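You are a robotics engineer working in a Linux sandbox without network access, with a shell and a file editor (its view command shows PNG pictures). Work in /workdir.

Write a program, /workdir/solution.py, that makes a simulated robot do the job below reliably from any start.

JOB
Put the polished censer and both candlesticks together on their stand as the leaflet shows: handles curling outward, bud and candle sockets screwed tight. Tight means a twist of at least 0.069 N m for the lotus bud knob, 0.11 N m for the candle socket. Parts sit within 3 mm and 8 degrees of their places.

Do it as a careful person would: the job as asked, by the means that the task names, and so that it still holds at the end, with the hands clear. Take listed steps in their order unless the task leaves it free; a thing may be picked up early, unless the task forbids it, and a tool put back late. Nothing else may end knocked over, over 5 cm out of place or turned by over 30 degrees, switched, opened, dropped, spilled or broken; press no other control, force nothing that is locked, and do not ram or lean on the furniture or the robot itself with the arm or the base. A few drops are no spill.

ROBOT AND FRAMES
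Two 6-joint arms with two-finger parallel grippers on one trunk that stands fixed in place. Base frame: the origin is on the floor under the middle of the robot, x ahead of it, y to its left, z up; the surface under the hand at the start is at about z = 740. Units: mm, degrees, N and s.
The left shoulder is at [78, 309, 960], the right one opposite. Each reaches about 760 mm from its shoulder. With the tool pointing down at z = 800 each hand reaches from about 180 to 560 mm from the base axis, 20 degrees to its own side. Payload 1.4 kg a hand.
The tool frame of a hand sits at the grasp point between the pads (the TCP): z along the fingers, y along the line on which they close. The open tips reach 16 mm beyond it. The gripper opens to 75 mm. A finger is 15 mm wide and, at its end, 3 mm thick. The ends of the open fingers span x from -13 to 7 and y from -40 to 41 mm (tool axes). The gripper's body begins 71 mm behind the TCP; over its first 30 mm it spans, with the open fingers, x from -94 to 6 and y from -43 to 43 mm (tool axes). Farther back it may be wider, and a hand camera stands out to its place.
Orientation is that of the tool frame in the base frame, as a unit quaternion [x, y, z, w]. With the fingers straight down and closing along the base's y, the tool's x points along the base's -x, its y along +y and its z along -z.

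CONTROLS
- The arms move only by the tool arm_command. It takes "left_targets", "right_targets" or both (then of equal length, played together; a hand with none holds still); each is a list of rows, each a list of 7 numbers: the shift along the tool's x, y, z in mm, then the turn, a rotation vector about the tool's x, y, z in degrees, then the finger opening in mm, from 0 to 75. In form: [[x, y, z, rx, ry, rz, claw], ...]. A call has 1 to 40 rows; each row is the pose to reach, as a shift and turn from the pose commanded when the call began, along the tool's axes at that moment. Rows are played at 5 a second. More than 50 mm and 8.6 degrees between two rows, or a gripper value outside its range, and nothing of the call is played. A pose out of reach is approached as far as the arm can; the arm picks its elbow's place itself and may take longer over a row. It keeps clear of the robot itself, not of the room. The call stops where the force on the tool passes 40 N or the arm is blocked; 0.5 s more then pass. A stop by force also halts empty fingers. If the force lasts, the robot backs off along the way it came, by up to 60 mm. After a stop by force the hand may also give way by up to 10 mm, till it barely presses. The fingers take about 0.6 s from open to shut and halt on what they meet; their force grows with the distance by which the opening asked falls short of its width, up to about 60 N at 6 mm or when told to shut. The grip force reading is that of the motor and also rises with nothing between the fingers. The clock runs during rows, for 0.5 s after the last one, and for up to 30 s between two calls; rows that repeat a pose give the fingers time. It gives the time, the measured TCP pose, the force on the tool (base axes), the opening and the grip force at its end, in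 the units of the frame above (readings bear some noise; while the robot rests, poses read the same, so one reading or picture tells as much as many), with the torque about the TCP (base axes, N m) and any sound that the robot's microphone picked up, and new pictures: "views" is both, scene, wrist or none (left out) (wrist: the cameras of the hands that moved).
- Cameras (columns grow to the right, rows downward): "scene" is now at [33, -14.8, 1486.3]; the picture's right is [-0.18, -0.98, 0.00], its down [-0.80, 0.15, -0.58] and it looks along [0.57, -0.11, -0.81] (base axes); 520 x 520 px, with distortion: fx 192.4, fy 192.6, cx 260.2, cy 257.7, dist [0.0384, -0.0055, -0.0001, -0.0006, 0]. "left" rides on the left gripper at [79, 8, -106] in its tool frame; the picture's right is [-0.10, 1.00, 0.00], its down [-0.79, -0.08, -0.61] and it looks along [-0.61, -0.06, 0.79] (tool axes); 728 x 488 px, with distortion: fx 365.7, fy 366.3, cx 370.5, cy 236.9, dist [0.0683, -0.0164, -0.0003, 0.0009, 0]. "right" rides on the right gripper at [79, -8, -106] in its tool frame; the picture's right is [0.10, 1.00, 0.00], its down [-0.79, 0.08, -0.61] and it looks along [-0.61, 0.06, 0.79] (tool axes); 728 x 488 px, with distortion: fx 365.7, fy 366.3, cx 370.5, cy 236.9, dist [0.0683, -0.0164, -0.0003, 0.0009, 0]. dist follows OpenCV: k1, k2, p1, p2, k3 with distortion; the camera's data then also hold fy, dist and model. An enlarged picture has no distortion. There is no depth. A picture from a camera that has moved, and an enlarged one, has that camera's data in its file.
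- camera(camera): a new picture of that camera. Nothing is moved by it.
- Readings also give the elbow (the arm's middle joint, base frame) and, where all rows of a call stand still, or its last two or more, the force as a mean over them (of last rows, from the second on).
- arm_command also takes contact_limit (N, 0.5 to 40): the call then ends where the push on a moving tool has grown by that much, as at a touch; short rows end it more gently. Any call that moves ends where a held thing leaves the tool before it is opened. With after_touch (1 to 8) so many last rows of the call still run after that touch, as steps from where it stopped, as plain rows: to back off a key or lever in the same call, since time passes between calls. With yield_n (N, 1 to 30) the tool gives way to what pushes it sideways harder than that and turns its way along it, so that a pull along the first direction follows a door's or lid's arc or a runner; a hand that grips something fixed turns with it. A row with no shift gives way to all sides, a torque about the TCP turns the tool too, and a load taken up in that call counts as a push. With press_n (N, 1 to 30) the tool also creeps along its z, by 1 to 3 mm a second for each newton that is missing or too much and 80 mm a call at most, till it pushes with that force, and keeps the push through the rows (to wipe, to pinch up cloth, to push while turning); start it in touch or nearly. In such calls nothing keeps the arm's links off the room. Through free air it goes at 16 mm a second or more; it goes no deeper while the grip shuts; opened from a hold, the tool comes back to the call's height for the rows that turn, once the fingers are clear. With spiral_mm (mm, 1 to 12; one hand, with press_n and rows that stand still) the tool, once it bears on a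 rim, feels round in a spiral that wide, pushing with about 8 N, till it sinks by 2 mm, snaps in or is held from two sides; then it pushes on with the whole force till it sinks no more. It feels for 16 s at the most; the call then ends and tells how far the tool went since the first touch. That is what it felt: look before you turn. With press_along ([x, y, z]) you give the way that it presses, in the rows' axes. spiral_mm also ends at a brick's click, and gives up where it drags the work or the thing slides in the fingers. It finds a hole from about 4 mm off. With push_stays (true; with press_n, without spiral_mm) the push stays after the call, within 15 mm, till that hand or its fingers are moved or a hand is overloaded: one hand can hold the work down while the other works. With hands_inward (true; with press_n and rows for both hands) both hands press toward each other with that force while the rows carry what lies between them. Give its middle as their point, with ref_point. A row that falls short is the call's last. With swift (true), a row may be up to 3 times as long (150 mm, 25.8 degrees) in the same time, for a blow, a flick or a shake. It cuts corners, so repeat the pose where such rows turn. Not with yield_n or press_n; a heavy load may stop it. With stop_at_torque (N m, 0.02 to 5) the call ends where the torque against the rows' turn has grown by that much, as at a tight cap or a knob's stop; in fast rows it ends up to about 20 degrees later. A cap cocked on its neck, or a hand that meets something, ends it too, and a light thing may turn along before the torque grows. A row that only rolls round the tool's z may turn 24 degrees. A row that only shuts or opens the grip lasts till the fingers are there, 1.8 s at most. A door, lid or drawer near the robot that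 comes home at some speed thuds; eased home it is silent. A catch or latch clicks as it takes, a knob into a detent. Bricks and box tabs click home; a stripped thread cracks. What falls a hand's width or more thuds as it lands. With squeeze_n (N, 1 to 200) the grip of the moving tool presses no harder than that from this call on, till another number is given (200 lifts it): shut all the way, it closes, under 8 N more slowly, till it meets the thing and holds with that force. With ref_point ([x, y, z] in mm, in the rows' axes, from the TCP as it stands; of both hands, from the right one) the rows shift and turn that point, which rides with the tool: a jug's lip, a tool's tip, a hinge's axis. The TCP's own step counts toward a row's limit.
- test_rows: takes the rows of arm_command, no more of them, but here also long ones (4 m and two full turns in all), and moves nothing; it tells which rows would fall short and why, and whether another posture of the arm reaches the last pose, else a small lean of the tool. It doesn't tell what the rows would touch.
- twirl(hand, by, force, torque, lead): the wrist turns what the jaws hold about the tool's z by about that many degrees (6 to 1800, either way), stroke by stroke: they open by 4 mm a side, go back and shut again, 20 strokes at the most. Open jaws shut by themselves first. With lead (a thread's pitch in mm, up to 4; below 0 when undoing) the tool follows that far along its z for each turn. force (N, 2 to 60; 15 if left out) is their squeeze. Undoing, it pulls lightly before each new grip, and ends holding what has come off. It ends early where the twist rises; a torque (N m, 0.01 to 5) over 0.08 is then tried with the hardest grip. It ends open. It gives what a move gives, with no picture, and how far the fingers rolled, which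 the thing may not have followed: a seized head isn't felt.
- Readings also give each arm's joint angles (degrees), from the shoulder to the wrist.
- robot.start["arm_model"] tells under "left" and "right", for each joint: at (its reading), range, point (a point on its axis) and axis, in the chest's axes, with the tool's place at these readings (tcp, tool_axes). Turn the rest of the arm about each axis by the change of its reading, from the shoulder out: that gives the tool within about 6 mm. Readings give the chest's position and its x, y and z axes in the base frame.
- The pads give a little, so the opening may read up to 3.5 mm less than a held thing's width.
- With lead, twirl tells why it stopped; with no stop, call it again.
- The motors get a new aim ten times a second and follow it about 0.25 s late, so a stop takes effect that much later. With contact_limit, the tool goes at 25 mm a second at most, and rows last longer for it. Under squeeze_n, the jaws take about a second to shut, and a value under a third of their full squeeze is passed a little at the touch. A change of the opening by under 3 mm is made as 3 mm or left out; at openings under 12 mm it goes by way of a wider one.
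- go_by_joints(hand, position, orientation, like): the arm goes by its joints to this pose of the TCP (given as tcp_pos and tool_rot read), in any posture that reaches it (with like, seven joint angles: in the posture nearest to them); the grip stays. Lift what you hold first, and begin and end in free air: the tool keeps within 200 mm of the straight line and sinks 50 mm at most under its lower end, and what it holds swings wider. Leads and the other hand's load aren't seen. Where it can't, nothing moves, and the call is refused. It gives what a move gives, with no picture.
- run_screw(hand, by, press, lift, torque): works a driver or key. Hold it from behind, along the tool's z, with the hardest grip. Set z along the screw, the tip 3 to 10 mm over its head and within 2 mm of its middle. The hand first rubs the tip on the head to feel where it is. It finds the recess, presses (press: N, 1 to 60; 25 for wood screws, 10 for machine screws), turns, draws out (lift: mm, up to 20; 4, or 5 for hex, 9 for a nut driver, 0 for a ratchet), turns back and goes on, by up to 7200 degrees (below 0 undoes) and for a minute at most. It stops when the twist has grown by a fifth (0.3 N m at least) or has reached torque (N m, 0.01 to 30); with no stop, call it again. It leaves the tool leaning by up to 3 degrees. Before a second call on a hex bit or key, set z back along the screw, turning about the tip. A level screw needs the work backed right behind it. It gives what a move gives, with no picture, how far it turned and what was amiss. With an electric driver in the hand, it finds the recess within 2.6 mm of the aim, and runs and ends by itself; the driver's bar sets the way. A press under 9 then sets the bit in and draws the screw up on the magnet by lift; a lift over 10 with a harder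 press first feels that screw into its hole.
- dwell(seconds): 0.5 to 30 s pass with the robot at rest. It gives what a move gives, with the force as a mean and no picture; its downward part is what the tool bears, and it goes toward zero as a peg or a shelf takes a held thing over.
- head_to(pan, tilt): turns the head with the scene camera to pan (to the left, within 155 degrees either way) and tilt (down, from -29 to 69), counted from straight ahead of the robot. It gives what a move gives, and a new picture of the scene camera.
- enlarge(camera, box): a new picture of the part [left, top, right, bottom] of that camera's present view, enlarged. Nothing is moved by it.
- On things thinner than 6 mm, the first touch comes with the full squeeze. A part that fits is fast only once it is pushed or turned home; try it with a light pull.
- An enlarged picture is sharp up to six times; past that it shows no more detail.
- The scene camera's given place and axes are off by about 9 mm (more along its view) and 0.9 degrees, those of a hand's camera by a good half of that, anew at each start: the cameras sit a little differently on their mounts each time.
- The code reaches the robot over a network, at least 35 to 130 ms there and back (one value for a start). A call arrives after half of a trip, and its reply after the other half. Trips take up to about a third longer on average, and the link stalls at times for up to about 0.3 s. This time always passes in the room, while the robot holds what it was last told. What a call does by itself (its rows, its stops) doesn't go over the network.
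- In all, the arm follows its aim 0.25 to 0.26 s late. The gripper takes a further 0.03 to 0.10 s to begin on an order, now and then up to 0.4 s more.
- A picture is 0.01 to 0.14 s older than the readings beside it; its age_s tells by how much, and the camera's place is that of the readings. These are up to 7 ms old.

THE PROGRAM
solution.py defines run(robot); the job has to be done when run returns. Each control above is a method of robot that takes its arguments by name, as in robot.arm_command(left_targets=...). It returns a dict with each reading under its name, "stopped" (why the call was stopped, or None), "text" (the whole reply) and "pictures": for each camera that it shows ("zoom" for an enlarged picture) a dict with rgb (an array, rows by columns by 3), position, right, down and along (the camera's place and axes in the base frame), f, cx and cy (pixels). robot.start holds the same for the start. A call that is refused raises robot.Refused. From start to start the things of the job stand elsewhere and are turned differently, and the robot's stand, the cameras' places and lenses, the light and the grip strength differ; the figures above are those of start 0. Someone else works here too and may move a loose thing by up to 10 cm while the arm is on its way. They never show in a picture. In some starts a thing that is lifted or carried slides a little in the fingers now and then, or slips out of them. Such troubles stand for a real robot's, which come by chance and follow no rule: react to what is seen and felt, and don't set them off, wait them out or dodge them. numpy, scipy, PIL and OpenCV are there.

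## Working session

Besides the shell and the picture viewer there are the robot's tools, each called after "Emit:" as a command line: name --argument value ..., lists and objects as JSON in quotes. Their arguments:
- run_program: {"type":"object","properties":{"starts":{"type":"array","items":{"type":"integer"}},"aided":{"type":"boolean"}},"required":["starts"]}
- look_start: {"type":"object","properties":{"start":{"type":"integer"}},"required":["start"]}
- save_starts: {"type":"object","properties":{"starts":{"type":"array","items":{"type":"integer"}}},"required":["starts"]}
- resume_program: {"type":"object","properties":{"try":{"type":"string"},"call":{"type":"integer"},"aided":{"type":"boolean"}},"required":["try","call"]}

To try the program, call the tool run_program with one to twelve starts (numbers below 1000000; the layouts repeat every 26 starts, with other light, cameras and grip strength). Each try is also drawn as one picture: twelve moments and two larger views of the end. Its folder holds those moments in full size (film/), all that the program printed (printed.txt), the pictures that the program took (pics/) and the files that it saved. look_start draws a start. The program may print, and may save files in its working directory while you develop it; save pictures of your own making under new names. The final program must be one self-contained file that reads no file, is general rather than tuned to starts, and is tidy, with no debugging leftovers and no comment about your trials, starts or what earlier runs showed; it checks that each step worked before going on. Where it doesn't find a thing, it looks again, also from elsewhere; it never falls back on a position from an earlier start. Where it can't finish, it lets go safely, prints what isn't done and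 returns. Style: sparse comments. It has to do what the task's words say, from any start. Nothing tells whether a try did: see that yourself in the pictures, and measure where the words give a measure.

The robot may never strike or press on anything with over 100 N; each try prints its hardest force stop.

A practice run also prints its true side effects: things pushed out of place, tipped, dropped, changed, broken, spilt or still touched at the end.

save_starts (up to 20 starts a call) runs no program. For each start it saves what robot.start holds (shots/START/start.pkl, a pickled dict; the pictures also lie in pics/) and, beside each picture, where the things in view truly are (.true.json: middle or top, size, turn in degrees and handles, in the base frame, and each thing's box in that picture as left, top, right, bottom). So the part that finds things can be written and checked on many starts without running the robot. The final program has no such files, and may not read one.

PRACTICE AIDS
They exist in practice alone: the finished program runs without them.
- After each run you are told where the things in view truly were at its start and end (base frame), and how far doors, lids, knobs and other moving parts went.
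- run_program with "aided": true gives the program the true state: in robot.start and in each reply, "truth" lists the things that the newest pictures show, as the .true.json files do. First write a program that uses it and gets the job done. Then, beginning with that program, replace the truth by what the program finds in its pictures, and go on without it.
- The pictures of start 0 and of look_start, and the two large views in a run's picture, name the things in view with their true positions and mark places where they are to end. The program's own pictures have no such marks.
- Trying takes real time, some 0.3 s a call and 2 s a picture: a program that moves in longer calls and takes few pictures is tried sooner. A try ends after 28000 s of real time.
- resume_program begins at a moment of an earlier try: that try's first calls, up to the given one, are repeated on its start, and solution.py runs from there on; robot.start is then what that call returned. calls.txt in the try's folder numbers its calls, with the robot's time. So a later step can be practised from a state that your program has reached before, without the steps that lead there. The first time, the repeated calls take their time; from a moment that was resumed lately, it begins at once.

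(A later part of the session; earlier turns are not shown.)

```bash
cd /workdir && cat src/a_base.py src/b_shapes.py
```

```text
"""Assembles the brass censer set on its stand in the leaflet's order.

The scene camera maps the table; outlines of the known parts are fitted to the hand cameras' pictures,
which calibrates the arms and guides each part to its seat. Units: mm, degrees.
"""
from collections import Counter, namedtuple
from contextlib import suppress
from copy import copy
from functools import cache
from itertools import product

import cv2
import numpy as np
from scipy.linalg import block_diag
from scipy.optimize import linear_sum_assignment
from scipy.spatial import cKDTree
from scipy.spatial.transform import Rotation

TABLE = 740.0
SIDE = {'left': 1, 'right': -1}
inv, norm = np.linalg.inv, np.linalg.norm


class Trouble(Exception):
    """A step did not work out as planned."""


# ---------------------------------------------------------------- poses

def turn(i, j, angle):
    a = np.radians(angle)
    T = np.zeros(np.shape(a) + (4, 4)) + np.eye(4)
    T[..., i, i] = T[..., j, j] = np.cos(a)
    T[..., j, i], T[..., i, j] = np.sin(a), -np.sin(a)
    return T


def rx(angle):
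    return turn(1, 2, angle)


def ry(angle):
    return turn(2, 0, angle)


def rz(angle):
    return turn(0, 1, angle)


def shift(x=0, y=0, z=0):
    T = np.zeros(np.broadcast(x, y, z).shape + (4, 4)) + np.eye(4)
    T[..., 0, 3], T[..., 1, 3], T[..., 2, 3] = x, y, z
    return T


def pose(position, rotation):
    T = shift(*position)
    T[:3, :3] = rotation.as_matrix()
    return T


def apply(T, X):
    return X @ np.swapaxes(T[..., :3, :3], -1, -2) + (T[..., None, :3, 3] if T.ndim > 2 else T[:3, 3])


def nudge(T, d, about=None):
    """T shifted by d[:3] and turned by the rotation vector d[3:] about a point, its own origin by default."""
    about = T[:3, 3] if about is None else about
    return pose(about + d[:3], Rotation.from_rotvec(d[3:], degrees=True)) @ shift(*-about) @ T


def between(A, B):
    """The nudge that takes A to B."""
    R = Rotation.from_matrix(B[..., :3, :3] @ np.swapaxes(A[..., :3, :3], -1, -2))
    return np.concatenate([(B - A)[..., :3, 3], R.as_rotvec(degrees=True)], -1)


def spread(sigma, axes=np.eye(4)):
    """Covariance of a nudge whose deviations are given along the axes of a pose."""
    A = block_diag(axes[:3, :3], axes[:3, :3]) * sigma
    return A @ A.T


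def unit(v):
    return v / (norm(v, axis=-1, keepdims=True) + 1e-12)


def wrap(angle, period=360):
    return (angle + period / 2) % period - period / 2


def yaw(T):
    return np.degrees(np.arctan2(-T[..., 0, 1], T[..., 1, 1]))


def tilt(T):
    return np.degrees(np.arccos(np.clip(T[..., 2, 2], -1, 1)))
# ---------------------------------------------------------------- shapes

def lathe(profile, x=0, y=0):
    n = 48 if max(r for r, _ in profile) > 13 else 28
    a = np.arange(n) * 2 * np.pi / n
    return np.array([np.c_[x + r * np.cos(a), y + r * np.sin(a), np.full(n, z)] for r, z in profile])


def boxes(rings):
    return np.array([[[x1, y0, z], [x1, y1, z], [x0, y1, z], [x0, y0, z]] for x0, x1, y0, y1, z in rings], float)


def slab(profile, x=0):
    return boxes([(x - a, x + a, -b, b, z) for a, b, z in profile])


def plate(profile, half):
    return boxes([(x0, x1, -half, half, z) for x0, x1, z in profile])


class Shape:
    """A solid made of lofts (stacks of rings); a loft that runs downward is a hole."""

    def __init__(self, lofts, colour='brass', steel=(), step=1.2, cell=.5, crease=33):
        self.solids = [L for L in lofts if L[-1, 0, 2] > L[0, 0, 2]]
        self.colour, self.cell = colour, cell
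        self.corners = np.concatenate([L.reshape(-1, 3) for L in self.solids])
        self.lo, self.hi = self.corners.min(0), self.corners.max(0)
        self.mid = (self.lo + self.hi) / 2
        self.radius = norm(self.corners - self.mid, axis=1).max()
        self._sample_edges(lofts, steel, step, crease)
        self._fill(lofts)
        self._sample_skin()

    def _sample_edges(self, lofts, steel, step, crease):
        rows, tinted = [], []
        for i, L in enumerate(lofts):
            hole, ahead = L[-1, 0, 2] < L[0, 0, 2], np.roll(L, -1, 1)
            faces = unit(np.cross(ahead[:-1] - L[1:], ahead[1:] - L[:-1]))
            up = np.zeros_like(faces[:1]) + [0, 0, 1]
            capped = np.concatenate([up if hole else -up, faces, up])
            rings = np.stack([L, ahead, capped[:-1], capped[1:]], 2).reshape(-1, 4, 3)
            seams = np.stack([L[:-1], L[1:], faces, np.roll(faces, 1, 1)], 2).reshape(-1, 4, 3)
            rows += [rings, seams]
            tinted += [not hole and i not in steel] * (len(rings) + len(seams))
        E = np.concatenate(rows)
        length = norm(E[:, 1] - E[:, 0], axis=1)
        n = np.maximum(1, np.round(length / step)).astype(int)
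        i = np.repeat(np.arange(len(E)), n)
        t = (np.arange(len(i)) - np.repeat(np.cumsum(n) - n, n) + .5) / n[i]
        self.points = E[i, 0] + (E[i, 1] - E[i, 0]) * t[:, None]
        self.tangent, self.face_a, self.face_b = unit(E[i, 1] - E[i, 0]), E[i, 2], E[i, 3]
        self.length, self.tinted = (length / n)[i], np.array(tinted)[i]
        self.sharp = (self.face_a * self.face_b).sum(1) < np.cos(np.radians(crease))

    def _fill(self, lofts):
        self.origin = self.lo - 2 * self.cell
        grid = np.zeros(np.ceil((self.hi - self.lo) / self.cell).astype(int)[::-1] + 5, np.uint8)
        for L in lofts:
            hole = L[-1, 0, 2] < L[0, 0, 2]
            L = L[::-1] if hole else L
            z, inset = L[:, 0, 2], (-1 if hole else .8) * self.cell
            for k, layer in enumerate(grid):
                h = self.origin[2] + k * self.cell
                if z[0] + inset <= h <= z[-1] - inset:
                    u = np.interp(h, z, np.arange(len(z)))
                    j = min(int(u), len(z) - 2)
                    ring = (L[j] + (L[j + 1] - L[j]) * (u - j) - self.origin)[:, :2] / self.cell
                    cv2.fillPoly(layer, [np.round(ring * 16).astype(np.int32)], int(not hole), shift=4)
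        self.grid = np.array([cv2.erode(layer, np.ones((3, 3))) for layer in grid], bool)

    def _sample_skin(self):
        padded = np.pad(self.grid, 1)
        inner = np.logical_and.reduce([np.roll(padded, s, a) for s in (-1, 1) for a in range(3)])[1:-1, 1:-1, 1:-1]
        X = np.r_[self.points, np.argwhere(self.grid & ~inner)[:, ::-1] * self.cell + self.origin]
        self.skin, self.rough = (X[np.unique(np.floor(X / d), axis=0, return_index=True)[1]]
                                 for d in (max(3, 2 * self.cell), 9))

    def hides(self, T, X, eye):
        """Which of the points X the shape, standing at T, hides from the eye."""
        X = (X - T[:3, 3]) @ T[:3, :3]
        ray = (eye - T[:3, 3]) @ T[:3, :3] - X
        far = norm(ray, axis=1)
        ray = ray / far[:, None] + 1e-9
        a, b = (self.lo - X) / ray, (self.hi - X) / ray
        t0 = np.maximum(np.minimum(a, b).max(1), 2.4 * self.cell)
        t1 = np.minimum(np.maximum(a, b).min(1), far)
        hidden = t1 > t0
        t = t0[hidden, None] + (t1 - t0)[hidden, None] * np.linspace(0, 1, 48) ** 1.3
        at = (X[hidden, None] + ray[hidden, None] * t[..., None] - self.origin) / self.cell + .5
        at = np.clip(at.astype(np.int32), 0, np.array(self.grid.shape[::-1]) - 1)
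        hidden[hidden] = self.grid[at[..., 2], at[..., 1], at[..., 0]].any(1)
        return hidden


LEGS = [(x, y) for x in (-21, 21) for y in (-14, 14)]
EAR, RECESS, HOLES = 44.2, 115, (-28, 28)
SHAPES = {
    'stand': Shape([slab([(155, 48, 0), (155, 48, 25)]), slab([(36.6, 26.6, 25), (36.6, 26.6, 19)])]
                   + [lathe([(26.7, 25), (26.7, 19)], x) for x in (-RECESS, RECESS)], 'wood', step=2.5, cell=1),
    'block': Shape([slab([(60, 35, 0), (60, 35, 22)])] + [slab([(3.4, 3.4, 22), (3.4, 3.4, 9)], x) for x in HOLES],
                   'wood', step=2, cell=1),
    'leaflet': Shape([boxes([(-211, 211, -91, -80, 0), (-211, 211, 91, 102, 266)])], 'paper', step=6, cell=3),
    'plinth': Shape([slab([(35, 25, 0), (36, 26, 1), (36, 26, 12), (35.4, 25.4, 12.7)]),
                     slab([(33, 24, 12.7), (33, 24, 22)])] + [lathe([(5.15, 22), (5.15, 15)], *p) for p in LEGS]),
    'bowl': Shape([lathe([(14.6, 17.9), (32.7, 28.8), (36.5, 37.8), (36.5, 43.6), (33.9, 51.9), (27.4, 58.1),
                          (27, 68.8)])]
                  + [lathe([(2, 0), (3.9, 1.4), (3.9, 10.6), (7, 21.5), (7, 24)], *p) for p in LEGS]
                  + [slab([(11.5, 6.9, 36.7), (11.5, 6.9, 53.3)], x) for x in (-44.5, 44.5)]
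                  + [lathe([(23.9, 68.8), (23.9, 30)])]
                  + [slab([(3.4, 3.35, 53.3), (3.4, 3.35, 40.3)], x) for x in (-EAR, EAR)]),
    'lid': Shape([lathe([(21.5, 0), (23.4, 2), (23.4, 6.5)]),
                  lathe([(28, 6), (28, 15), (22, 22), (10, 27), (2.5, 27.7)]),
                  lathe([(2.5, 27.4), (2.5, 35.6), (1.5, 36.6)])], steel=[2]),
    'bud': Shape([lathe([(8.6, 0), (10, 3.6), (10, 14.3), (6.2, 23.2), (.8, 30.5)]),
                  lathe([(2.8, 11), (2.8, 1), (3.8, 0)])], step=.8),
    'handle': Shape([slab([(2.2, 2.2, 0), (3, 3, 1.5), (3, 3, 12)]),
                     plate([(-7.5, 7.5, 12.3), (-5.5, 5.5, 38), (-1.4, 11, 46), (3, 17.5, 54.5), (16, 17.5, 57.2)], 3),
                     plate([(17.5 - 6.3 * np.cos(a), 17.5 + 6.3 * np.cos(a), 51 + 6.3 * np.sin(a))
                            for a in np.linspace(-1.4, 1.4, 9)], 3.4)], step=.8),
    'foot': Shape([lathe([(25, 0), (26, 1), (26, 15), (15, 21), (9, 28.5), (11, 33.3)]),
                   lathe([(3, 33.3), (3, 107.3), (1.8, 108.5)])], steel=[1]),
    'stem': Shape([lathe([(11.5, 0), (11.5, 4), (7, 8), (7.5, 13), (12, 21), (12, 34), (7.5, 42), (7, 47), (11.5, 51),
                          (11.5, 55)]), lathe([(4.8, 55), (3.6, 54), (3.6, 0)])]),
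    'dish': Shape([lathe([(22, 0), (28, 4), (28, 13)]), lathe([(26, 13), (26, 4), (20, 3.5)]),
                   lathe([(10, 3.5), (10, 10)]), lathe([(3.6, 10), (3.6, 0)])]),
    'socket': Shape([lathe([(9, 0), (11, 5), (11, 27), (12.5, 30)]), lathe([(8, 30), (8, 15)]),
                     lathe([(3.3, 11), (3.3, 1), (4.4, 0)])], step=.8),
}
NEEDED = Counter(stand=1, block=1, leaflet=1, plinth=1, bowl=1, lid=1, bud=1, handle=2, foot=2, stem=2, dish=2,
                 socket=2)
ROUND = {'lid', 'bud', 'foot', 'stem', 'dish', 'socket'}
SCREWED = {'bud', 'socket'}
FALLEN = {'bud': [ry(90), ry(113)], 'socket': [ry(87), ry(180)], 'stem': [ry(90)], 'handle': [rx(90), rx(-90)]}

# A finger's sections from its root to its tip: z, back x, front x, inner y, outer y.
FINGER = np.array([(-71, -94, 8, 2.5, 28), (-44, -58.9, 7.2, 2.5, 18.4), (-29.7, -42.2, 7.2, .7, 12.5),
                   (-13.1, -28.8, 6.8, 0, 6.2), (14, -9.1, 6.1, 0, 1.9), (16, -4.6, 3.8, 0, .7)])


def finger_loft(side, gap=0, grow=0):
    rings = [[(front + grow, inner - grow, z), (front + grow, outer + grow, z),
              (back - grow, (outer if z > 0 else .7 * outer) + grow, z), (back - grow, inner - grow, z)][::side]
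             for z, back, front, inner, outer in FINGER]
    L = (np.array(rings) + [0, gap / 2, 0]) * [1, side, 1]
    L[-1, :, 2] += grow
    return L


FINGER_SHAPES = {side: Shape([finger_loft(side, grow=.8)], None, step=4, cell=1) for side in (1, -1)}
PALM_SHAPE = Shape([slab([(55, 100, -110), (55, 100, -58)], -42)], None, step=20, cell=4)
WRIST_SHAPE = Shape([lathe([(45, -110), (45, 60)])], None, step=20, cell=4)
FORE_SHAPE = Shape([lathe([(45, -290), (45, 30)])], None, step=20, cell=4)
CAMERA_SHAPE = Shape([slab([(45, 24, -128), (45, 24, -90)], 52)], None, step=20, cell=4)


class Body:
    """A shape at a pose. With a covariance, a fit may move it; it also follows its base."""

    def __init__(self, shape, T, cov=None, base=None):
        self.shape, self.T, self.cov, self.base = shape, T, cov, base
        self.score = self.seen = self.contrast = 0

    @property
    def centre(self):
        return apply(self.T, self.shape.mid)

    def chain(self):
        """The body and all that it rests on."""
        return [self] + (self.base.chain() if self.base else [])


class Thing(Body):
    def __init__(self, kind, T):
        super().__init__(SHAPES[kind], T)
        self.kind, self.home, self.turned = kind, kind == 'stand', 0


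def resting(kind, T, height=TABLE):
    """T, raised or lowered till the shape stands on a level surface."""
    return shift(z=height - apply(T, SHAPES[kind].corners)[:, 2].min()) @ T


# The leaflet's steps: a part, what it goes on, its places there and how deep it sinks into them.
STEPS = {'plinth': ('stand', [shift(z=19)], 6), 'bowl': ('plinth', [shift(z=15)], 7), 'lid': ('bowl', [shift(z=62.8)], 6),
         'bud': ('lid', [shift(z=27.4)], 9.2), 'handle': ('bowl', [rz(a) @ shift(EAR, 0, 41.3) for a in (0, 180)], 12),
         'foot': ('stand', [shift(x, 0, 19) for x in (-RECESS, RECESS)], 6), 'stem': ('foot', [shift(z=33.3)], 75.2),
         'dish': ('foot', [shift(z=88.3)], 20.2), 'socket': ('foot', [shift(z=98.3)], 10.2)}


class Seat(namedtuple('Seat', 'base T depth')):
    @property
    def pose(self):
        return self.base.T @ self.T


def occupant(things, seat):
    return next((t for t in things if t.base is seat.base and norm((t.T - seat.pose)[:3, 3]) < 7), None)


def open_seats(things, kind):
    """The seats that still lack their part, from right to left."""
    base_kind, places, depth = STEPS[kind]
    seats = [Seat(t, T, depth) for t in things if t.kind == base_kind and t.home for T in places]
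    return sorted((s for s in seats if not getattr(occupant(things, s), 'home', False)), key=lambda s: s.pose[1, 3])


def handle_stations(things):
    """Every way in which a handle can stand in the block or in an ear of the bowl."""
    holes = {'block': [shift(x, 0, 10) for x in HOLES], 'bowl': STEPS['handle'][1]}
    return [Seat(t, T @ rz(a), 12) for t in things if t.kind == 'block' or t.home
            for T in holes.get(t.kind, ()) for a in range(0, 360, 90)]
```

```bash
cd /workdir && cat src/c_vision.py
```

```text
# ---------------------------------------------------------------- pictures

def camera_pose(pic):
    return pose(pic['position'], Rotation.from_matrix(np.c_[pic['right'], pic['down'], pic['along']]))


def stitch(pics):
    """One picture out of enlargements that share their viewpoint."""
    f = min(p['f'] for p in pics)
    ends = np.array([(np.array([(0, 0), p['rgb'].shape[1::-1]]) - (p['cx'], p['cy'])) / p['f'] for p in pics])
    lo, hi = ends[:, 0].min(0), ends[:, 1].max(0)
    size, centre = tuple(int(v) for v in (hi - lo) * f), -lo * f
    total = 0
    for p in pics:
        k = f / p['f']
        ramps = [np.minimum(np.arange(n) + 1, n - np.arange(n)).clip(0, 30) for n in p['rgb'].shape[:2]]
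        weight = np.minimum.outer(*ramps)[..., None] ** 2
        place = np.array([[k, 0, centre[0] - k * p['cx']], [0, k, centre[1] - k * p['cy']]])
        total = total + cv2.warpAffine(np.dstack([p['rgb'] * weight, weight]).astype(np.float32), place, size)
    rgb = (total[..., :3] / np.maximum(total[..., 3:], 1e-3)).round().astype(np.uint8)
    return dict(pics[0], rgb=rgb, f=f, cx=centre[0], cy=centre[1])


class View:
    """A picture without distortion and the pose T of its camera."""

    def __init__(self, pic, T=None):
        self.rgb, self.f, self.c = pic['rgb'], pic['f'], np.array([pic['cx'], pic['cy']])
        if 'dist' in pic:
            K, plain = (np.array([[self.f, 0, self.c[0]], [0, fy, self.c[1]], [0, 0, 1]]) for fy in (pic['fy'], self.f))
            self.rgb = cv2.undistort(self.rgb, K, np.array(pic['dist']), None, plain)
        self.T = camera_pose(pic) if T is None else T
        self.size = np.array(self.rgb.shape[1::-1])
        self.valid = cv2.erode(self.rgb.any(2).astype(np.uint8), np.ones((9, 9)), borderValue=0) > 0
        self._levels, self._masks = {}, None

    def level(self, blur):
        if blur not in self._levels:
            self._levels[blur] = np.log(cv2.GaussianBlur(self.rgb.astype(np.float32), (0, 0), blur) + 25)
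        return self._levels[blur]

    def mask(self, colour):
        if self._masks is None:
            L = np.log(cv2.GaussianBlur(self.rgb.astype(np.float32), (0, 0), 1) + 6)
            red, warm = L[..., 0] - L[..., 1], L[..., 1] - L[..., 2]
            blue = (red + warm < -.12) & (warm < 0)
            if blue.mean() > .05:
                red = red - np.clip(np.median(red[blue]) + .15, -.08, .08)
                warm = warm - np.clip(np.median(warm[blue]) + .13, -.08, .08)
            brass = (warm > .28 + .8 * np.maximum(red, 0)) & (red > -.15)
            masks = dict(table=(red + warm < -.13) & (warm < 0), brass=brass, wood=(red > .17) & (warm < .1 + .9 * red))
            masks['paper'] = ~masks['table'] & ~masks['wood'] & (L[..., 1] > 4.3)
            self._masks = {k: cv2.morphologyEx(m.astype(np.uint8), cv2.MORPH_CLOSE, np.ones((3, 3)))
                           for k, m in masks.items()}
        return self._masks[colour]

    def local(self, X):
        return (X - self.T[:3, 3]) @ self.T[:3, :3]

    def project(self, X):
        X = self.local(X)
        return self.f * X[..., :2] / np.maximum(X[..., 2:], 1) + self.c

    def on_level(self, u, height):
        ray = self.T[:3, :3] @ np.r_[(u - self.c) / self.f, 1]
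        return self.T[:3, 3] + ray * (height - self.T[2, 3]) / min(ray[2], -1e-3)

    def paint(self, image, body, origin=0, scale=1, value=1):
        for L in body.shape.solids:
            X = apply(body.T, L)
            if self.local(X)[..., 2].min() > 10:
                u = np.round(((self.project(X) - origin + .5) / scale - .5) * 16).astype(np.int32)
                for j in range(len(L) - 1):
                    cv2.fillConvexPoly(image, cv2.convexHull(u[j:j + 2].reshape(-1, 2)), value, shift=4)
        return image


def read_at(image, u):
    u = u.astype(np.float32).reshape(len(u), -1, 2)
    return cv2.remap(image, u[..., 0], u[..., 1], cv2.INTER_LINEAR, borderMode=cv2.BORDER_REPLICATE)


# ---------------------------------------------------------------- fitting shapes to pictures

Outline = namedtuple('Outline', 'X u normal rim spacing')


def outline(view, body, blockers, most=400, border=0):
    """Points on the body's visible edges, with their pixels and outward normals in the picture."""
    shape, eye = body.shape, view.T[:3, 3]
    toward = (eye - body.T[:3, 3]) @ body.T[:3, :3] - shape.points
    a, b = (np.einsum('ij,ij->i', face, toward) > 0 for face in (shape.face_a, shape.face_b))
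    k = np.flatnonzero((a != b) | (a & shape.sharp))
    X = apply(body.T, shape.points[k])
    u = view.project(X)
    keep = (view.local(X)[:, 2] > 20) & (u > -border).all(1) & (u < view.size - 1 + border).all(1)
    if not border:
        keep[keep] = view.valid[tuple(u[keep].astype(int).T[::-1])]
    stride = 1 + keep.sum() // (2 * most)
    k, X = k[keep][::stride], X[keep][::stride]
    sight = unit(body.centre - eye)
    for other in blockers:
        off = other.centre - eye
        if len(k) and norm(np.cross(off, sight)) < other.shape.radius + shape.radius * 1.3:
            keep = ~other.shape.hides(other.T, X, eye)
            k, X = k[keep], X[keep]
    u, R = view.project(X), .1 * body.T[:3, :3].T
    along = view.project(X + shape.tangent[k] @ R) - u
    normal = unit(along[:, ::-1] * [1, -1])
    outward = view.project(X + (shape.face_a + shape.face_b)[k] @ R) - u
    normal *= np.where((outward * normal).sum(1) < 0, -1, 1)[:, None]
    keep = norm(along, axis=1) * view.local(X)[:, 2] / view.f > .025
    spacing = norm(along, axis=1) * 10 * shape.length[k] * stride
    return Outline(X[keep], u[keep], normal[keep], ((a != b) & shape.tinted)[k][keep], spacing[keep])


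def edges(view, line, reach):
    """Offsets along each normal, and how much each looks like an edge."""
    step = max(1, round(reach / 16))
    d = np.arange(-np.ceil(reach / step) - 2, np.ceil(reach / step) + 3) * step
    aside = line.normal[:, ::-1] * [-1.5 * step, 1.5 * step]
    rays = [read_at(view.level(.8 * step), (line.u + s * aside)[:, None] + line.normal[:, None] * d[:, None])
            for s in (-1, 0, 1)]
    mean = sum(rays) / 3
    slope = norm(mean[:, 2:] - mean[:, :-2], axis=2)
    a, b, c = slope[:, :-2], slope[:, 1:-1], slope[:, 2:]
    peak = (b > a) & (b >= c) & (b > .025)
    clean = np.maximum(b - .7 * norm(rays[2] - rays[0], axis=2)[:, 2:-2], 0) ** 2
    offset = d[2:-2] + peak * step * .5 * (a - c) / np.minimum(a - 2 * b + c, -1e-9)
    return offset, peak * clean / (clean + .06 ** 2)


def pixel_rates(view, line, about):
    X = view.local(line.X)
    g = np.c_[line.normal, -(line.normal * X[:, :2]).sum(1) / X[:, 2]] * view.f / X[:, 2:] @ view.T[:3, :3].T
    return np.c_[g, np.radians(np.cross(line.X - about, g))]


def fit(view, bodies, others=(), camera=None, reach=(12, 6, 3)):
    """Moves the free bodies, and the camera if it has a covariance, so that the outlines meet the edges."""
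    free = [b for b in bodies if b.cov is not None]
    prior = block_diag(*[inv(c) for c in [np.eye(6) * 1e-9 if camera is None else camera] + [b.cov for b in free]])
    total, H = np.zeros(len(prior)), prior
    for px in reach:
        data = {}
        for body in bodies:
            body.score = body.seen = 0
            line = outline(view, body, [*bodies, *others])
            if len(line.u) >= 8:
                J = np.zeros((len(line.u), len(prior)))
                J[:, :6] = -pixel_rates(view, line, view.T[:3, 3])
                for i, mover in enumerate(free, 1):
                    if mover in body.chain():
                        J[:, 6 * i:6 * i + 6] = pixel_rates(view, line, mover.T[:3, 3])
                data[body] = (*edges(view, line, px), J, np.minimum(line.spacing / 60, .1), line)
        if not data:
            break
        offset, strength, J, share = (np.concatenate([row[i] for row in data.values()]) for i in range(4))
        d = np.zeros(len(prior))
        for s in np.geomspace(px / 2, max(px / 6, .6), 8):
            miss = offset - (J @ d)[:, None]
            p = strength * np.exp(-.5 * (miss / s) ** 2)
            p *= share[:, None] / (p.sum(1, keepdims=True) + .15) / s ** 2
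            H = (J.T * p.sum(1)) @ J + prior
            d = d + np.linalg.solve(H, J.T @ (p * miss).sum(1) - prior @ (total + d))
        total += d
        for body, (offset, strength, J, share, line) in data.items():
            hit = (strength * np.exp(-.5 * (offset - (J @ d)[:, None]) ** 2)).max(1)
            body.score, body.seen = np.average(hit, weights=line.spacing), line.spacing.sum()
            if body.shape.colour and line.rim.any():
                sides = read_at(view.mask(body.shape.colour), line.u[:, None] + line.normal[:, None] * [[-4], [4]])
                body.fill, body.contrast = sides[line.rim, 0].mean(), (sides[line.rim] @ [1., -1.]).mean()
        view.T = nudge(view.T, d[:6])
        pivots = {b: b.T[:3, 3] for b in free}
        for body in bodies:
            for mover in body.chain():
                if mover in pivots:
                    body.T = nudge(body.T, d[6:].reshape(-1, 6)[free.index(mover)], pivots[mover])
    return inv(H)


def search(view, bodies, others, cov, about, rng):
    """The common nudge of the bodies, within its covariance, that lays them best over their colours."""
    lines = {b: outline(view, b, [b, *others], 60, view.f * .2) for b in bodies}
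    mean, scatter, info = np.zeros(6), 1.5 * cov, inv(cov)
    for n, blur in ((2500, 6), (800, 5), (500, 3), (400, 2), (400, 2)):
        blur *= view.f / 365
        d = rng.multivariate_normal(mean, scatter, n)
        R = Rotation.from_rotvec(d[:, 3:], degrees=True).as_matrix()
        soft = {c: cv2.GaussianBlur((view.mask(c) * view.valid).astype(np.float32), (0, 0), blur)
                for c in {b.shape.colour for b in bodies}}
        score = -np.einsum('ni,ij,nj->n', d, info, d)
        for body, line in lines.items():
            if line.rim.any():
                u = view.project((line.X[line.rim] - about) @ R.transpose(0, 2, 1) + (about + d[:, :3])[:, None])
                step = line.normal[line.rim] * blur
                gain = read_at(soft[body.shape.colour], u - step) - read_at(soft[body.shape.colour], u + step)
                gain *= ((u > blur * 3) & (u < view.size - blur * 3)).all(2)
                score += gain @ line.spacing[line.rim] * 365 / view.f
        elite = d[np.argsort(-score)[:12]]
        mean, scatter = elite[0], (elite - elite[0]).T @ (elite - elite[0]) / 24 + scatter * .08
    return mean


# ---------------------------------------------------------------- finding things

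def level_cov(lateral, turning):
    return spread([lateral, lateral, .2, .2, .2, turning])


def ways_to_rest(kind):
    upright = [0] if kind in ROUND else np.arange(0, 360 if kind == 'leaflet' else 180, 10)
    ways = [] if kind == 'handle' else [rz(upright)]
    ways += [rz([0] if kind in ROUND and tilt(T) > 170 else np.arange(0, 360, 20)) @ T for T in FALLEN.get(kind, ())]
    return ways


def judge(view, thing, others, blob):
    """Fits a guessed thing and rates it by its edges and by how well it covers its blob."""
    px = view.f / view.local(thing.centre)[2]
    thing.cov = level_cov(8, 12)
    fit(view, [thing], others, reach=np.array([.25, .1, 0, 0]) * px * min(thing.shape.radius, 60) + 3)
    stamp = view.paint(np.zeros_like(blob), thing) * view.valid
    shared, own, whole = (cv2.countNonZero(m) for m in (stamp & blob, stamp, blob))
    thing.rating = .5 * thing.score + shared / max(own, 1) * (shared / whole) ** .7
    return thing


def guesses(view, kind, spot, votes):
    """The placings of a kind of thing near a pixel that gather the most votes."""
    shape = SHAPES[kind]
    spot = view.on_level(spot, TABLE + min(shape.mid[2], 25))
    px = view.f / view.local(spot)[2]
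    scale = max(1, round(px * shape.radius / 22))
    half = int(px * shape.radius / scale * 1.15) + 2
    corner = np.round(view.project(spot)) - 2 * half * scale
    place = np.array([[1, 0, -corner[0]], [0, 1, -corner[1]]])
    window = cv2.resize(cv2.warpAffine(votes, place, (4 * half * scale,) * 2), (4 * half,) * 2,
                        interpolation=cv2.INTER_AREA)
    for way in ways_to_rest(kind):
        found = []
        for R in way:
            thing = Thing(kind, resting(kind, R @ shift(*-shape.mid)))
            thing.T = shift(*(view.on_level(view.project(spot), thing.centre[2]) - thing.centre)) @ thing.T
            stamp = view.paint(np.zeros((2 * half,) * 2, np.float32), thing, corner + half * scale, scale)
            _, gain, _, at = cv2.minMaxLoc(cv2.matchTemplate(window, stamp, cv2.TM_CCORR))
            u = view.project(thing.centre) + (np.array(at) - half) * scale
            thing.T = shift(*(view.on_level(u, thing.centre[2]) - thing.centre)) @ thing.T
            found.append((gain * scale ** 2, thing))
        yield from sorted(found, key=lambda pair: -pair[0])[:4]


def find(view, known, others=()):
    """Things that the picture shows on the table and that are missing from the known ones."""
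    blue = cv2.morphologyEx(view.mask('table'), cv2.MORPH_OPEN, np.ones((15, 15)))
    if not blue.any():
        return []
    top = cv2.fillConvexPoly(np.zeros_like(blue), cv2.convexHull(cv2.findNonZero(blue)), 1) * view.valid
    have = list(known)
    for colour in ('paper', 'wood', 'brass', 'brass'):
        if colour == 'brass':
            have += seated(view, have, others, .62)
        slots = [k for k in (NEEDED - Counter(t.kind for t in have)).elements() if SHAPES[k].colour == colour]
        taken = np.zeros_like(top)
        for body in [*others] + [t for t in have if t.shape.colour in (colour, 'paper')]:
            view.paint(taken, body)
        free = top * (1 - cv2.dilate(taken, np.ones((7, 7))))
        mask = view.mask(colour) * free
        against = (free * (1. - mask) * np.where(view.mask('table'), 1, .2)).astype(np.float32)
        mask = cv2.morphologyEx(cv2.morphologyEx(mask, cv2.MORPH_OPEN, np.ones((4, 4))), cv2.MORPH_CLOSE, np.ones((7, 7)))
        n, labels, stats, spots = cv2.connectedComponentsWithStats(mask)
        rows = []
        for i in range(1, n if slots else 0):
            area, px = stats[i, 4], view.f / view.local(view.on_level(spots[i], TABLE))[2]
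            if area > {'brass': 150, 'wood': 2000, 'paper': 8000}[colour] * px ** 2:
                blob = (labels == i).astype(np.uint8)
                options = [pair for k in set(slots) for pair in guesses(view, k, spots[i], blob - against)]
                least = max(.6 * max(gain for gain, _ in options), .2 * area)
                rated = [judge(view, t, [*have, *others], blob) for gain, t in options if gain > least]
                rows.append({t.kind: t for t in sorted(rated, key=lambda t: t.rating)})
        worth = np.array([[max(row[k].rating - .75, 0) ** 2 if k in row else 0 for k in slots] for row in rows])
        for i, j in zip(*linear_sum_assignment(worth, maximize=True)) if rows else ():
            if worth[i, j] and not any(overlap(rows[i][slots[j]], t) for t in have if t.kind != 'leaflet'):
                have.append(rows[i][slots[j]])
    return have[len(known):] + seated(view, have, others, .42)


def overlap(a, b):
    if norm(a.centre - b.centre) > a.shape.radius + b.shape.radius:
        return False
    inside = [apply(inv(q.T) @ p.T, p.shape.rough) for p, q in ((a, b), (b, a))]
    return any(((X > q.shape.lo + 1) & (X < q.shape.hi - 1)).all(1).mean() > .25 for X, q in zip(inside, (b, a)))


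def seated(view, known, others, least):
    """Missing parts that the picture shows on their seats, or in the block."""
    have = list(known)
    for kind in STEPS:
        for _ in range(NEEDED[kind] - sum(t.kind == kind for t in have)):
            options = []
            for seat in handle_stations(have) if kind == 'handle' else open_seats(have, kind):
                for height in ((0, 4) if kind in SCREWED else (0,)) if not occupant(have, seat) else ():
                    thing = Thing(kind, seat.pose @ shift(z=height))
                    thing.cov = level_cov(1, 2)
                    fit(view, [thing], [*have, *others], reach=(4, 3))
                    thing.rating, thing.base = (thing.score + .5 * thing.contrast) * (thing.seen > 60), seat.base
                    thing.home = kind not in SCREWED and any(np.allclose(seat.T, T) for T in STEPS[kind][1])
                    options.append(thing)
            best = max(options, key=lambda t: t.rating, default=None)
            if best and best.rating > (least if kind in SCREWED else max(least, .55)):
                have.append(best)
    return have[len(known):]
```

```bash
cd /workdir && cat src/d_arm.py
```

```text
# ---------------------------------------------------------------- arms

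# Joints: azimuth, shoulder, elbow, wrist pitch, wrist yaw, roll.
LO, HI = np.array([-148, -88, 2, -88, -88, -118]), np.array([148, 118, 175, 88, 88, 118])
STIFFNESS = np.radians([80, 80, 80, 10, 10, 10])
# Friction as degrees of lag: without load, and for each N m that the joint bears.
FRICTION, LOAD_FRICTION = np.array([.34, .28, .2, .53, .62, .62]), np.array([0, .154, .137, .38, .73, .7])
MASS = dict(stand=.5, plinth=.2, bowl=.26, lid=.08, bud=.02, handle=.02, foot=.155, stem=.06, dish=.05, socket=.03)
UPPER, FORE, KINK, WRIST = 264, 252.25, 13.76, 74
TCP = shift(44, 0, 166.3)
ROOT = {hand: shift(60, 300 * side, 960) for hand, side in SIDE.items()}
WANDER = np.array([.7, .7, .7, .2, .2, .2])


def fk(hand, q):
    q = np.moveaxis(q, -1, 0)
    arm = ROOT[hand] @ rz(q[0]) @ shift(20) @ ry(q[1]) @ shift(z=UPPER) @ ry(q[2] - KINK) @ shift(z=FORE)
    return arm @ ry(q[3] + KINK) @ shift(z=WRIST) @ rx(q[4]) @ rz(q[5]) @ TCP


def ik(hand, T):
    """Joint angles for tool poses; NaN where they are out of reach."""
    T = inv(ROOT[hand]) @ T @ inv(TCP)
    x, y, z = np.moveaxis(T[..., :3, 3], -1, 0)
    azimuth = np.arctan2(y, x)
    M = rz(-np.degrees(azimuth)) @ T
    pitch = np.arctan2(M[..., 0, 2], M[..., 2, 2]) % (2 * np.pi)
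    r, z = np.hypot(x, y) - 20 - WRIST * np.sin(pitch), z - WRIST * np.cos(pitch)
    c = (r * r + z * z - UPPER ** 2 - FORE ** 2) / (2 * UPPER * FORE)
    bend = np.arccos(np.where(abs(c) < 1, c, np.nan))
    shoulder = np.arctan2(r, z) - np.arctan2(FORE * np.sin(bend), UPPER + FORE * c)
    elbow = bend + np.radians(KINK)
    return np.degrees(np.stack([azimuth, shoulder, elbow, pitch - shoulder - elbow,
                                -np.arcsin(M[..., 1, 2].clip(-1, 1)), np.arctan2(M[..., 1, 0], M[..., 1, 1])], -1))


def margin(q):
    return np.nan_to_num(np.minimum(q - LO, HI - q).min(-1), nan=-99)


def rates(function, x):
    """Derivatives of a pose, as nudges."""
    return between(function(x), np.array([function(x + d) for d in np.eye(len(x)) * .01])).T * 100


class Arm:
    """One arm with its friction, its sag and what the pictures have shown about its errors."""

    def __init__(self, robot, hand):
        self.robot, self.hand, self.side = robot, hand, SIDE[hand]
        self.read(robot.start)
        self.aim, self.opening = self.q, 75
        self.held = self.grip = self.gripped = None
        axes = np.array([[-.0995 * self.side, .995, 0], [-.79, -.079 * self.side, -.608], [-.605, -.0605 * self.side, .794]])
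        self.mount = pose([79, 8 * self.side, -106], Rotation.from_matrix(axes.T))
        # Offsets of the joints, of the arm's root and, for the present posture only, of the tool.
        self.errors, self.learnt_at = np.zeros(18), self.q
        self.cov = np.diag(np.r_[1.5, 1, 1, 4, 3, 3, 20, 14, 7, .6, .8, .8, WANDER] ** 2)

    def read(self, reply):
        a, s = reply[f'{self.hand}_joint angles'], -self.side
        q = np.array([s * a[0], a[1], a[3], a[4], s * (a[5] - 90), s * a[6]])
        J = rates(lambda x: fk(self.hand, x), q)[:3]
        miss = reply[f'{self.hand}_tcp_pos'] - fk(self.hand, q)[:3, 3]
        self.q = q + J.T @ np.linalg.solve(J @ J.T + 2 * np.eye(3), miss)
        self.gap, self.reply = reply[f'{self.hand}_finger_gap'], reply

    def true(self, q, errors=None):
        e = self.errors if errors is None else errors
        root = nudge(np.eye(4), e[6:12], ROOT[self.hand][:3, 3])
        return root @ fk(self.hand, q + e[:6]) @ nudge(np.eye(4), e[12:])

    def solve(self, T):
        e = self.errors
        root = nudge(np.eye(4), e[6:12], ROOT[self.hand][:3, 3])
        return ik(self.hand, inv(root) @ T @ inv(nudge(np.eye(4), e[12:]))) - e[:6]

    @property
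    def tool(self):
        return self.true(self.q)

    def bodies(self):
        T = self.tool
        return [Body(PALM_SHAPE, T)] + [Body(S, T @ shift(y=s * self.gap / 2)) for s, S in FINGER_SHAPES.items()]

    def links(self):
        """The wrist and the forearm, for what they hide."""
        wrist = self.tool @ inv(TCP)
        fore = wrist @ rz(-self.q[5]) @ rx(-self.q[4]) @ shift(z=-WRIST) @ ry(-self.q[3] - KINK)
        return [Body(WRIST_SHAPE, wrist), Body(FORE_SHAPE, fore), Body(CAMERA_SHAPE, self.tool)]

    def camera(self):
        """The expected pose of the hand's camera, and its covariance."""
        kept = np.r_[np.ones(12), np.full(6, np.exp(-norm(self.q - self.learnt_at) / 25))]
        self.cov = self.cov * np.outer(kept, kept) + np.diag((1 - (kept * .98) ** 2) * np.r_[np.zeros(12), WANDER] ** 2)
        self.errors, self.learnt_at = self.errors * kept, self.q
        self.H = rates(lambda e: self.true(self.q, e) @ self.mount, self.errors)
        return self.tool @ self.mount, self.H @ self.cov @ self.H.T

    def learn(self, T, cov):
        """Takes over the camera's pose and covariance from a fit."""
        expected = self.H @ self.cov @ self.H.T
        gain = self.cov @ self.H.T @ inv(expected)
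        for _ in range(3):
            self.errors = self.errors + gain @ between(self.tool @ self.mount, T)
        self.cov = self.cov - gain @ (expected - cov) @ gain.T

    def fit_mount(self, picture):
        """Finds the camera's place on the hand from the outline of the open fingers."""
        view, found = View(picture), []
        fingers = [Body(Shape([finger_loft(s, self.gap)[1:]], None, step=.8, cell=1, crease=180), np.eye(4))
                   for s in (1, -1)]
        root = Body(Shape([slab([(55, 100, -110), (55, 100, -40)], -42)], None, step=20, cell=1), np.eye(4))
        for x, y in product((-7, 0, 7), repeat=2):
            view.T = self.mount @ shift(x, y)
            fit(view, fingers, [root], spread([4.5] * 3 + [.3] * 3), np.array([18, 10, 6, 4, 2.5, 2]) * view.f / 365)
            found.append((min(f.score for f in fingers), view.T))
        score, T = max(found, key=lambda pair: pair[0])
        if score > .5:
            self.mount = T
        return score > .5

    def drag(self, q):
        """By how much a command has to allow for weight, and for friction."""
        near = np.asarray(q)[..., None, :] + np.vstack([np.zeros(6), np.eye(6) * .1])
        T, upper, fore = fk(self.hand, near), np.radians(near[..., 1]), np.radians(near[..., 1] + near[..., 2] - KINK)
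        own = T[..., 2, :] @ (-44, 0, -110, 1) + 391 * np.cos(upper) + 128 * np.cos(fore)
        load = own * 0
        if self.held:
            load = MASS[self.held.kind] * T[..., 2, :] @ self.grip @ (0, 0, min(self.held.shape.mid[2], 28), 1)
        own, load = ((e[..., 1:] - e[..., :1]) * .00981 / np.radians(.1) for e in (own, load))
        return (.035 * own + load) / STIFFNESS, FRICTION + LOAD_FRICTION * abs(own + load)

    def sync(self):
        """Makes the present pose the commanded one."""
        q, s = (self.q + self.drag(self.q)[0]).clip(LO + 1, HI - 1), -self.side
        T = fk(self.hand, q)
        self.read(self.robot.go_by_joints(
            hand=self.hand, position=T[:3, 3].tolist(), orientation=Rotation.from_matrix(T[:3, :3]).as_quat().tolist(),
            like=[float(v) for v in (s * q[0], q[1], 0, q[2], q[3], 90 + s * q[4], s * q[5])]))
        self.aim = q

    def play(self, aims, **options):
        """Commands these joint angles, one row each."""
        aims = np.array([self.aim, *aims]).clip(LO + .5, HI - .5)
        step = between(fk(self.hand, aims[:-1]), fk(self.hand, aims[1:]))
        n = np.ceil(np.maximum(norm(step[:, :3], axis=1) / 44, norm(step[:, 3:], axis=1) / 7.8) + 1e-9).astype(int)
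        aims = np.concatenate([np.linspace(a, b, k + 1)[1:] for a, b, k in zip(aims, aims[1:], n)])
        for i in range(0, len(aims), 40):
            D = inv(fk(self.hand, self.aim)) @ fk(self.hand, aims[i:i + 40])
            rows = np.c_[between(np.eye(4), D), np.full(len(D), self.opening)]
            self.read(self.robot.arm_command(**{f'{self.hand}_targets': rows.tolist()}, **options))
            self.aim = aims[i:i + 40][-1]
            if self.reply['stopped']:
                why = self.reply['stopped']
                self.sync()
                raise Trouble(f'the {self.hand} arm stopped: {why}')

    def follow(self, path, push=0):
        """Goes through joint angles, leading each joint by its friction; push is a downward force on the pads."""
        lead, aims = np.zeros(6), []
        steps, pushes = np.diff([self.q, *path], axis=0), np.broadcast_to(push, len(path))
        for q, step, force, sag, friction in zip(path, steps, pushes, *self.drag(path)):
            lead = (lead + 6 * step).clip(-friction, friction)
            aims.append(q + lead + sag + (force * self.pushing(q) if force else 0))
        self.play(aims)

    def pushing(self, q):
        """How far the commands have to lie beyond the joints for each newton of downward push."""
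        return -np.degrees(rates(lambda x: self.true(x) @ shift(*PAD), q)[2]) / 1000 / STIFFNESS

    def twist(self, way, push):
        """The torque in N m with which the wrist works along a turn; way gives the joints' shares in it."""
        lag = self.aim - self.q - self.drag(self.q)[0] - push * self.pushing(self.q)
        return (way * STIFFNESS * lag)[3:].sum()

    def rest(self, rows=1, **options):
        self.play([self.q + self.drag(self.q)[0]] * rows, **options)

    def solve_by(self, joints, T, offset):
        """Joint angles that bring a frame on the tool to T, its place before all, by these joints alone."""
        q, weight = self.q.copy(), np.array([10, 10, 10, 1, 1, 1])
        for _ in range(3):
            J = rates(lambda x: self.true(x) @ offset, q)[:, joints] * weight[:, None]
            q[joints] += np.linalg.lstsq(J, between(self.true(q) @ offset, T) * weight, rcond=None)[0]
        return q

    def line_up(self, T, offset, tolerance, twist=2):
        """Sets the arm so that the shoulder alone will take a frame on the tool to T.

        Shoulder and elbow make no fine steps; the other joints do, by short pulses past their friction.
        """
        boost, way = np.zeros(6), np.zeros(6)
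        for attempt in range(14):
            q = self.solve_by([0, 1, 3, 4, 5], T, offset)
            coarse = (abs(q - self.q) > [.25, 9, 9, 9, 9, twist]) & (attempt < 5)
            if not coarse.any():
                q = self.solve_by([1, 3, 4], T, offset)
            miss = (q - self.q) * [1, 0, 0, 1, 1, 1]
            wide = abs(miss) * norm(rates(lambda x: self.true(x) @ offset, q)[:3], axis=0)
            if not coarse.any() and norm(wide) < tolerance * max(1, attempt / 7):
                return True
            moving = coarse | ((wide > .6 * tolerance) & [False, False, False, True, True, False])
            boost = np.where(np.sign(miss) == way, boost, -.12)
            before, way, (sag, friction) = self.q, np.sign(miss), self.drag(self.q)
            pulse = moving * (miss + way * (friction + boost))
            self.play([before + sag + pulse] * 2 + [before + sag + moving * miss])
            boost += moving * (.1 + .4 * abs(miss)).clip(0, .25) * ((self.q - before) * way < .4 * abs(miss))
        return False

    def lower(self, T, offset, pushes=2):
        """Lowers a frame on the tool to the height of T by the shoulder; returns how far it stays above."""
        down = np.eye(6)[1]
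        rate = -rates(lambda x: self.true(x) @ offset, self.q)[2, 1]

        def above():
            return (self.tool @ offset - T)[2, 3]

        self.follow(self.q + np.outer([.4, .7, .9, 1, 1], down) * above() / rate)
        for _ in range(pushes):
            if above() > 1:
                self.play([self.aim + down * min(above() / rate, .35)] * 2)
        return above()

    def fingers(self, opening, squeeze=None):
        self.opening = float(np.clip(opening, 0, 75))
        self.rest(4, **({} if squeeze is None else {'squeeze_n': squeeze}))
```

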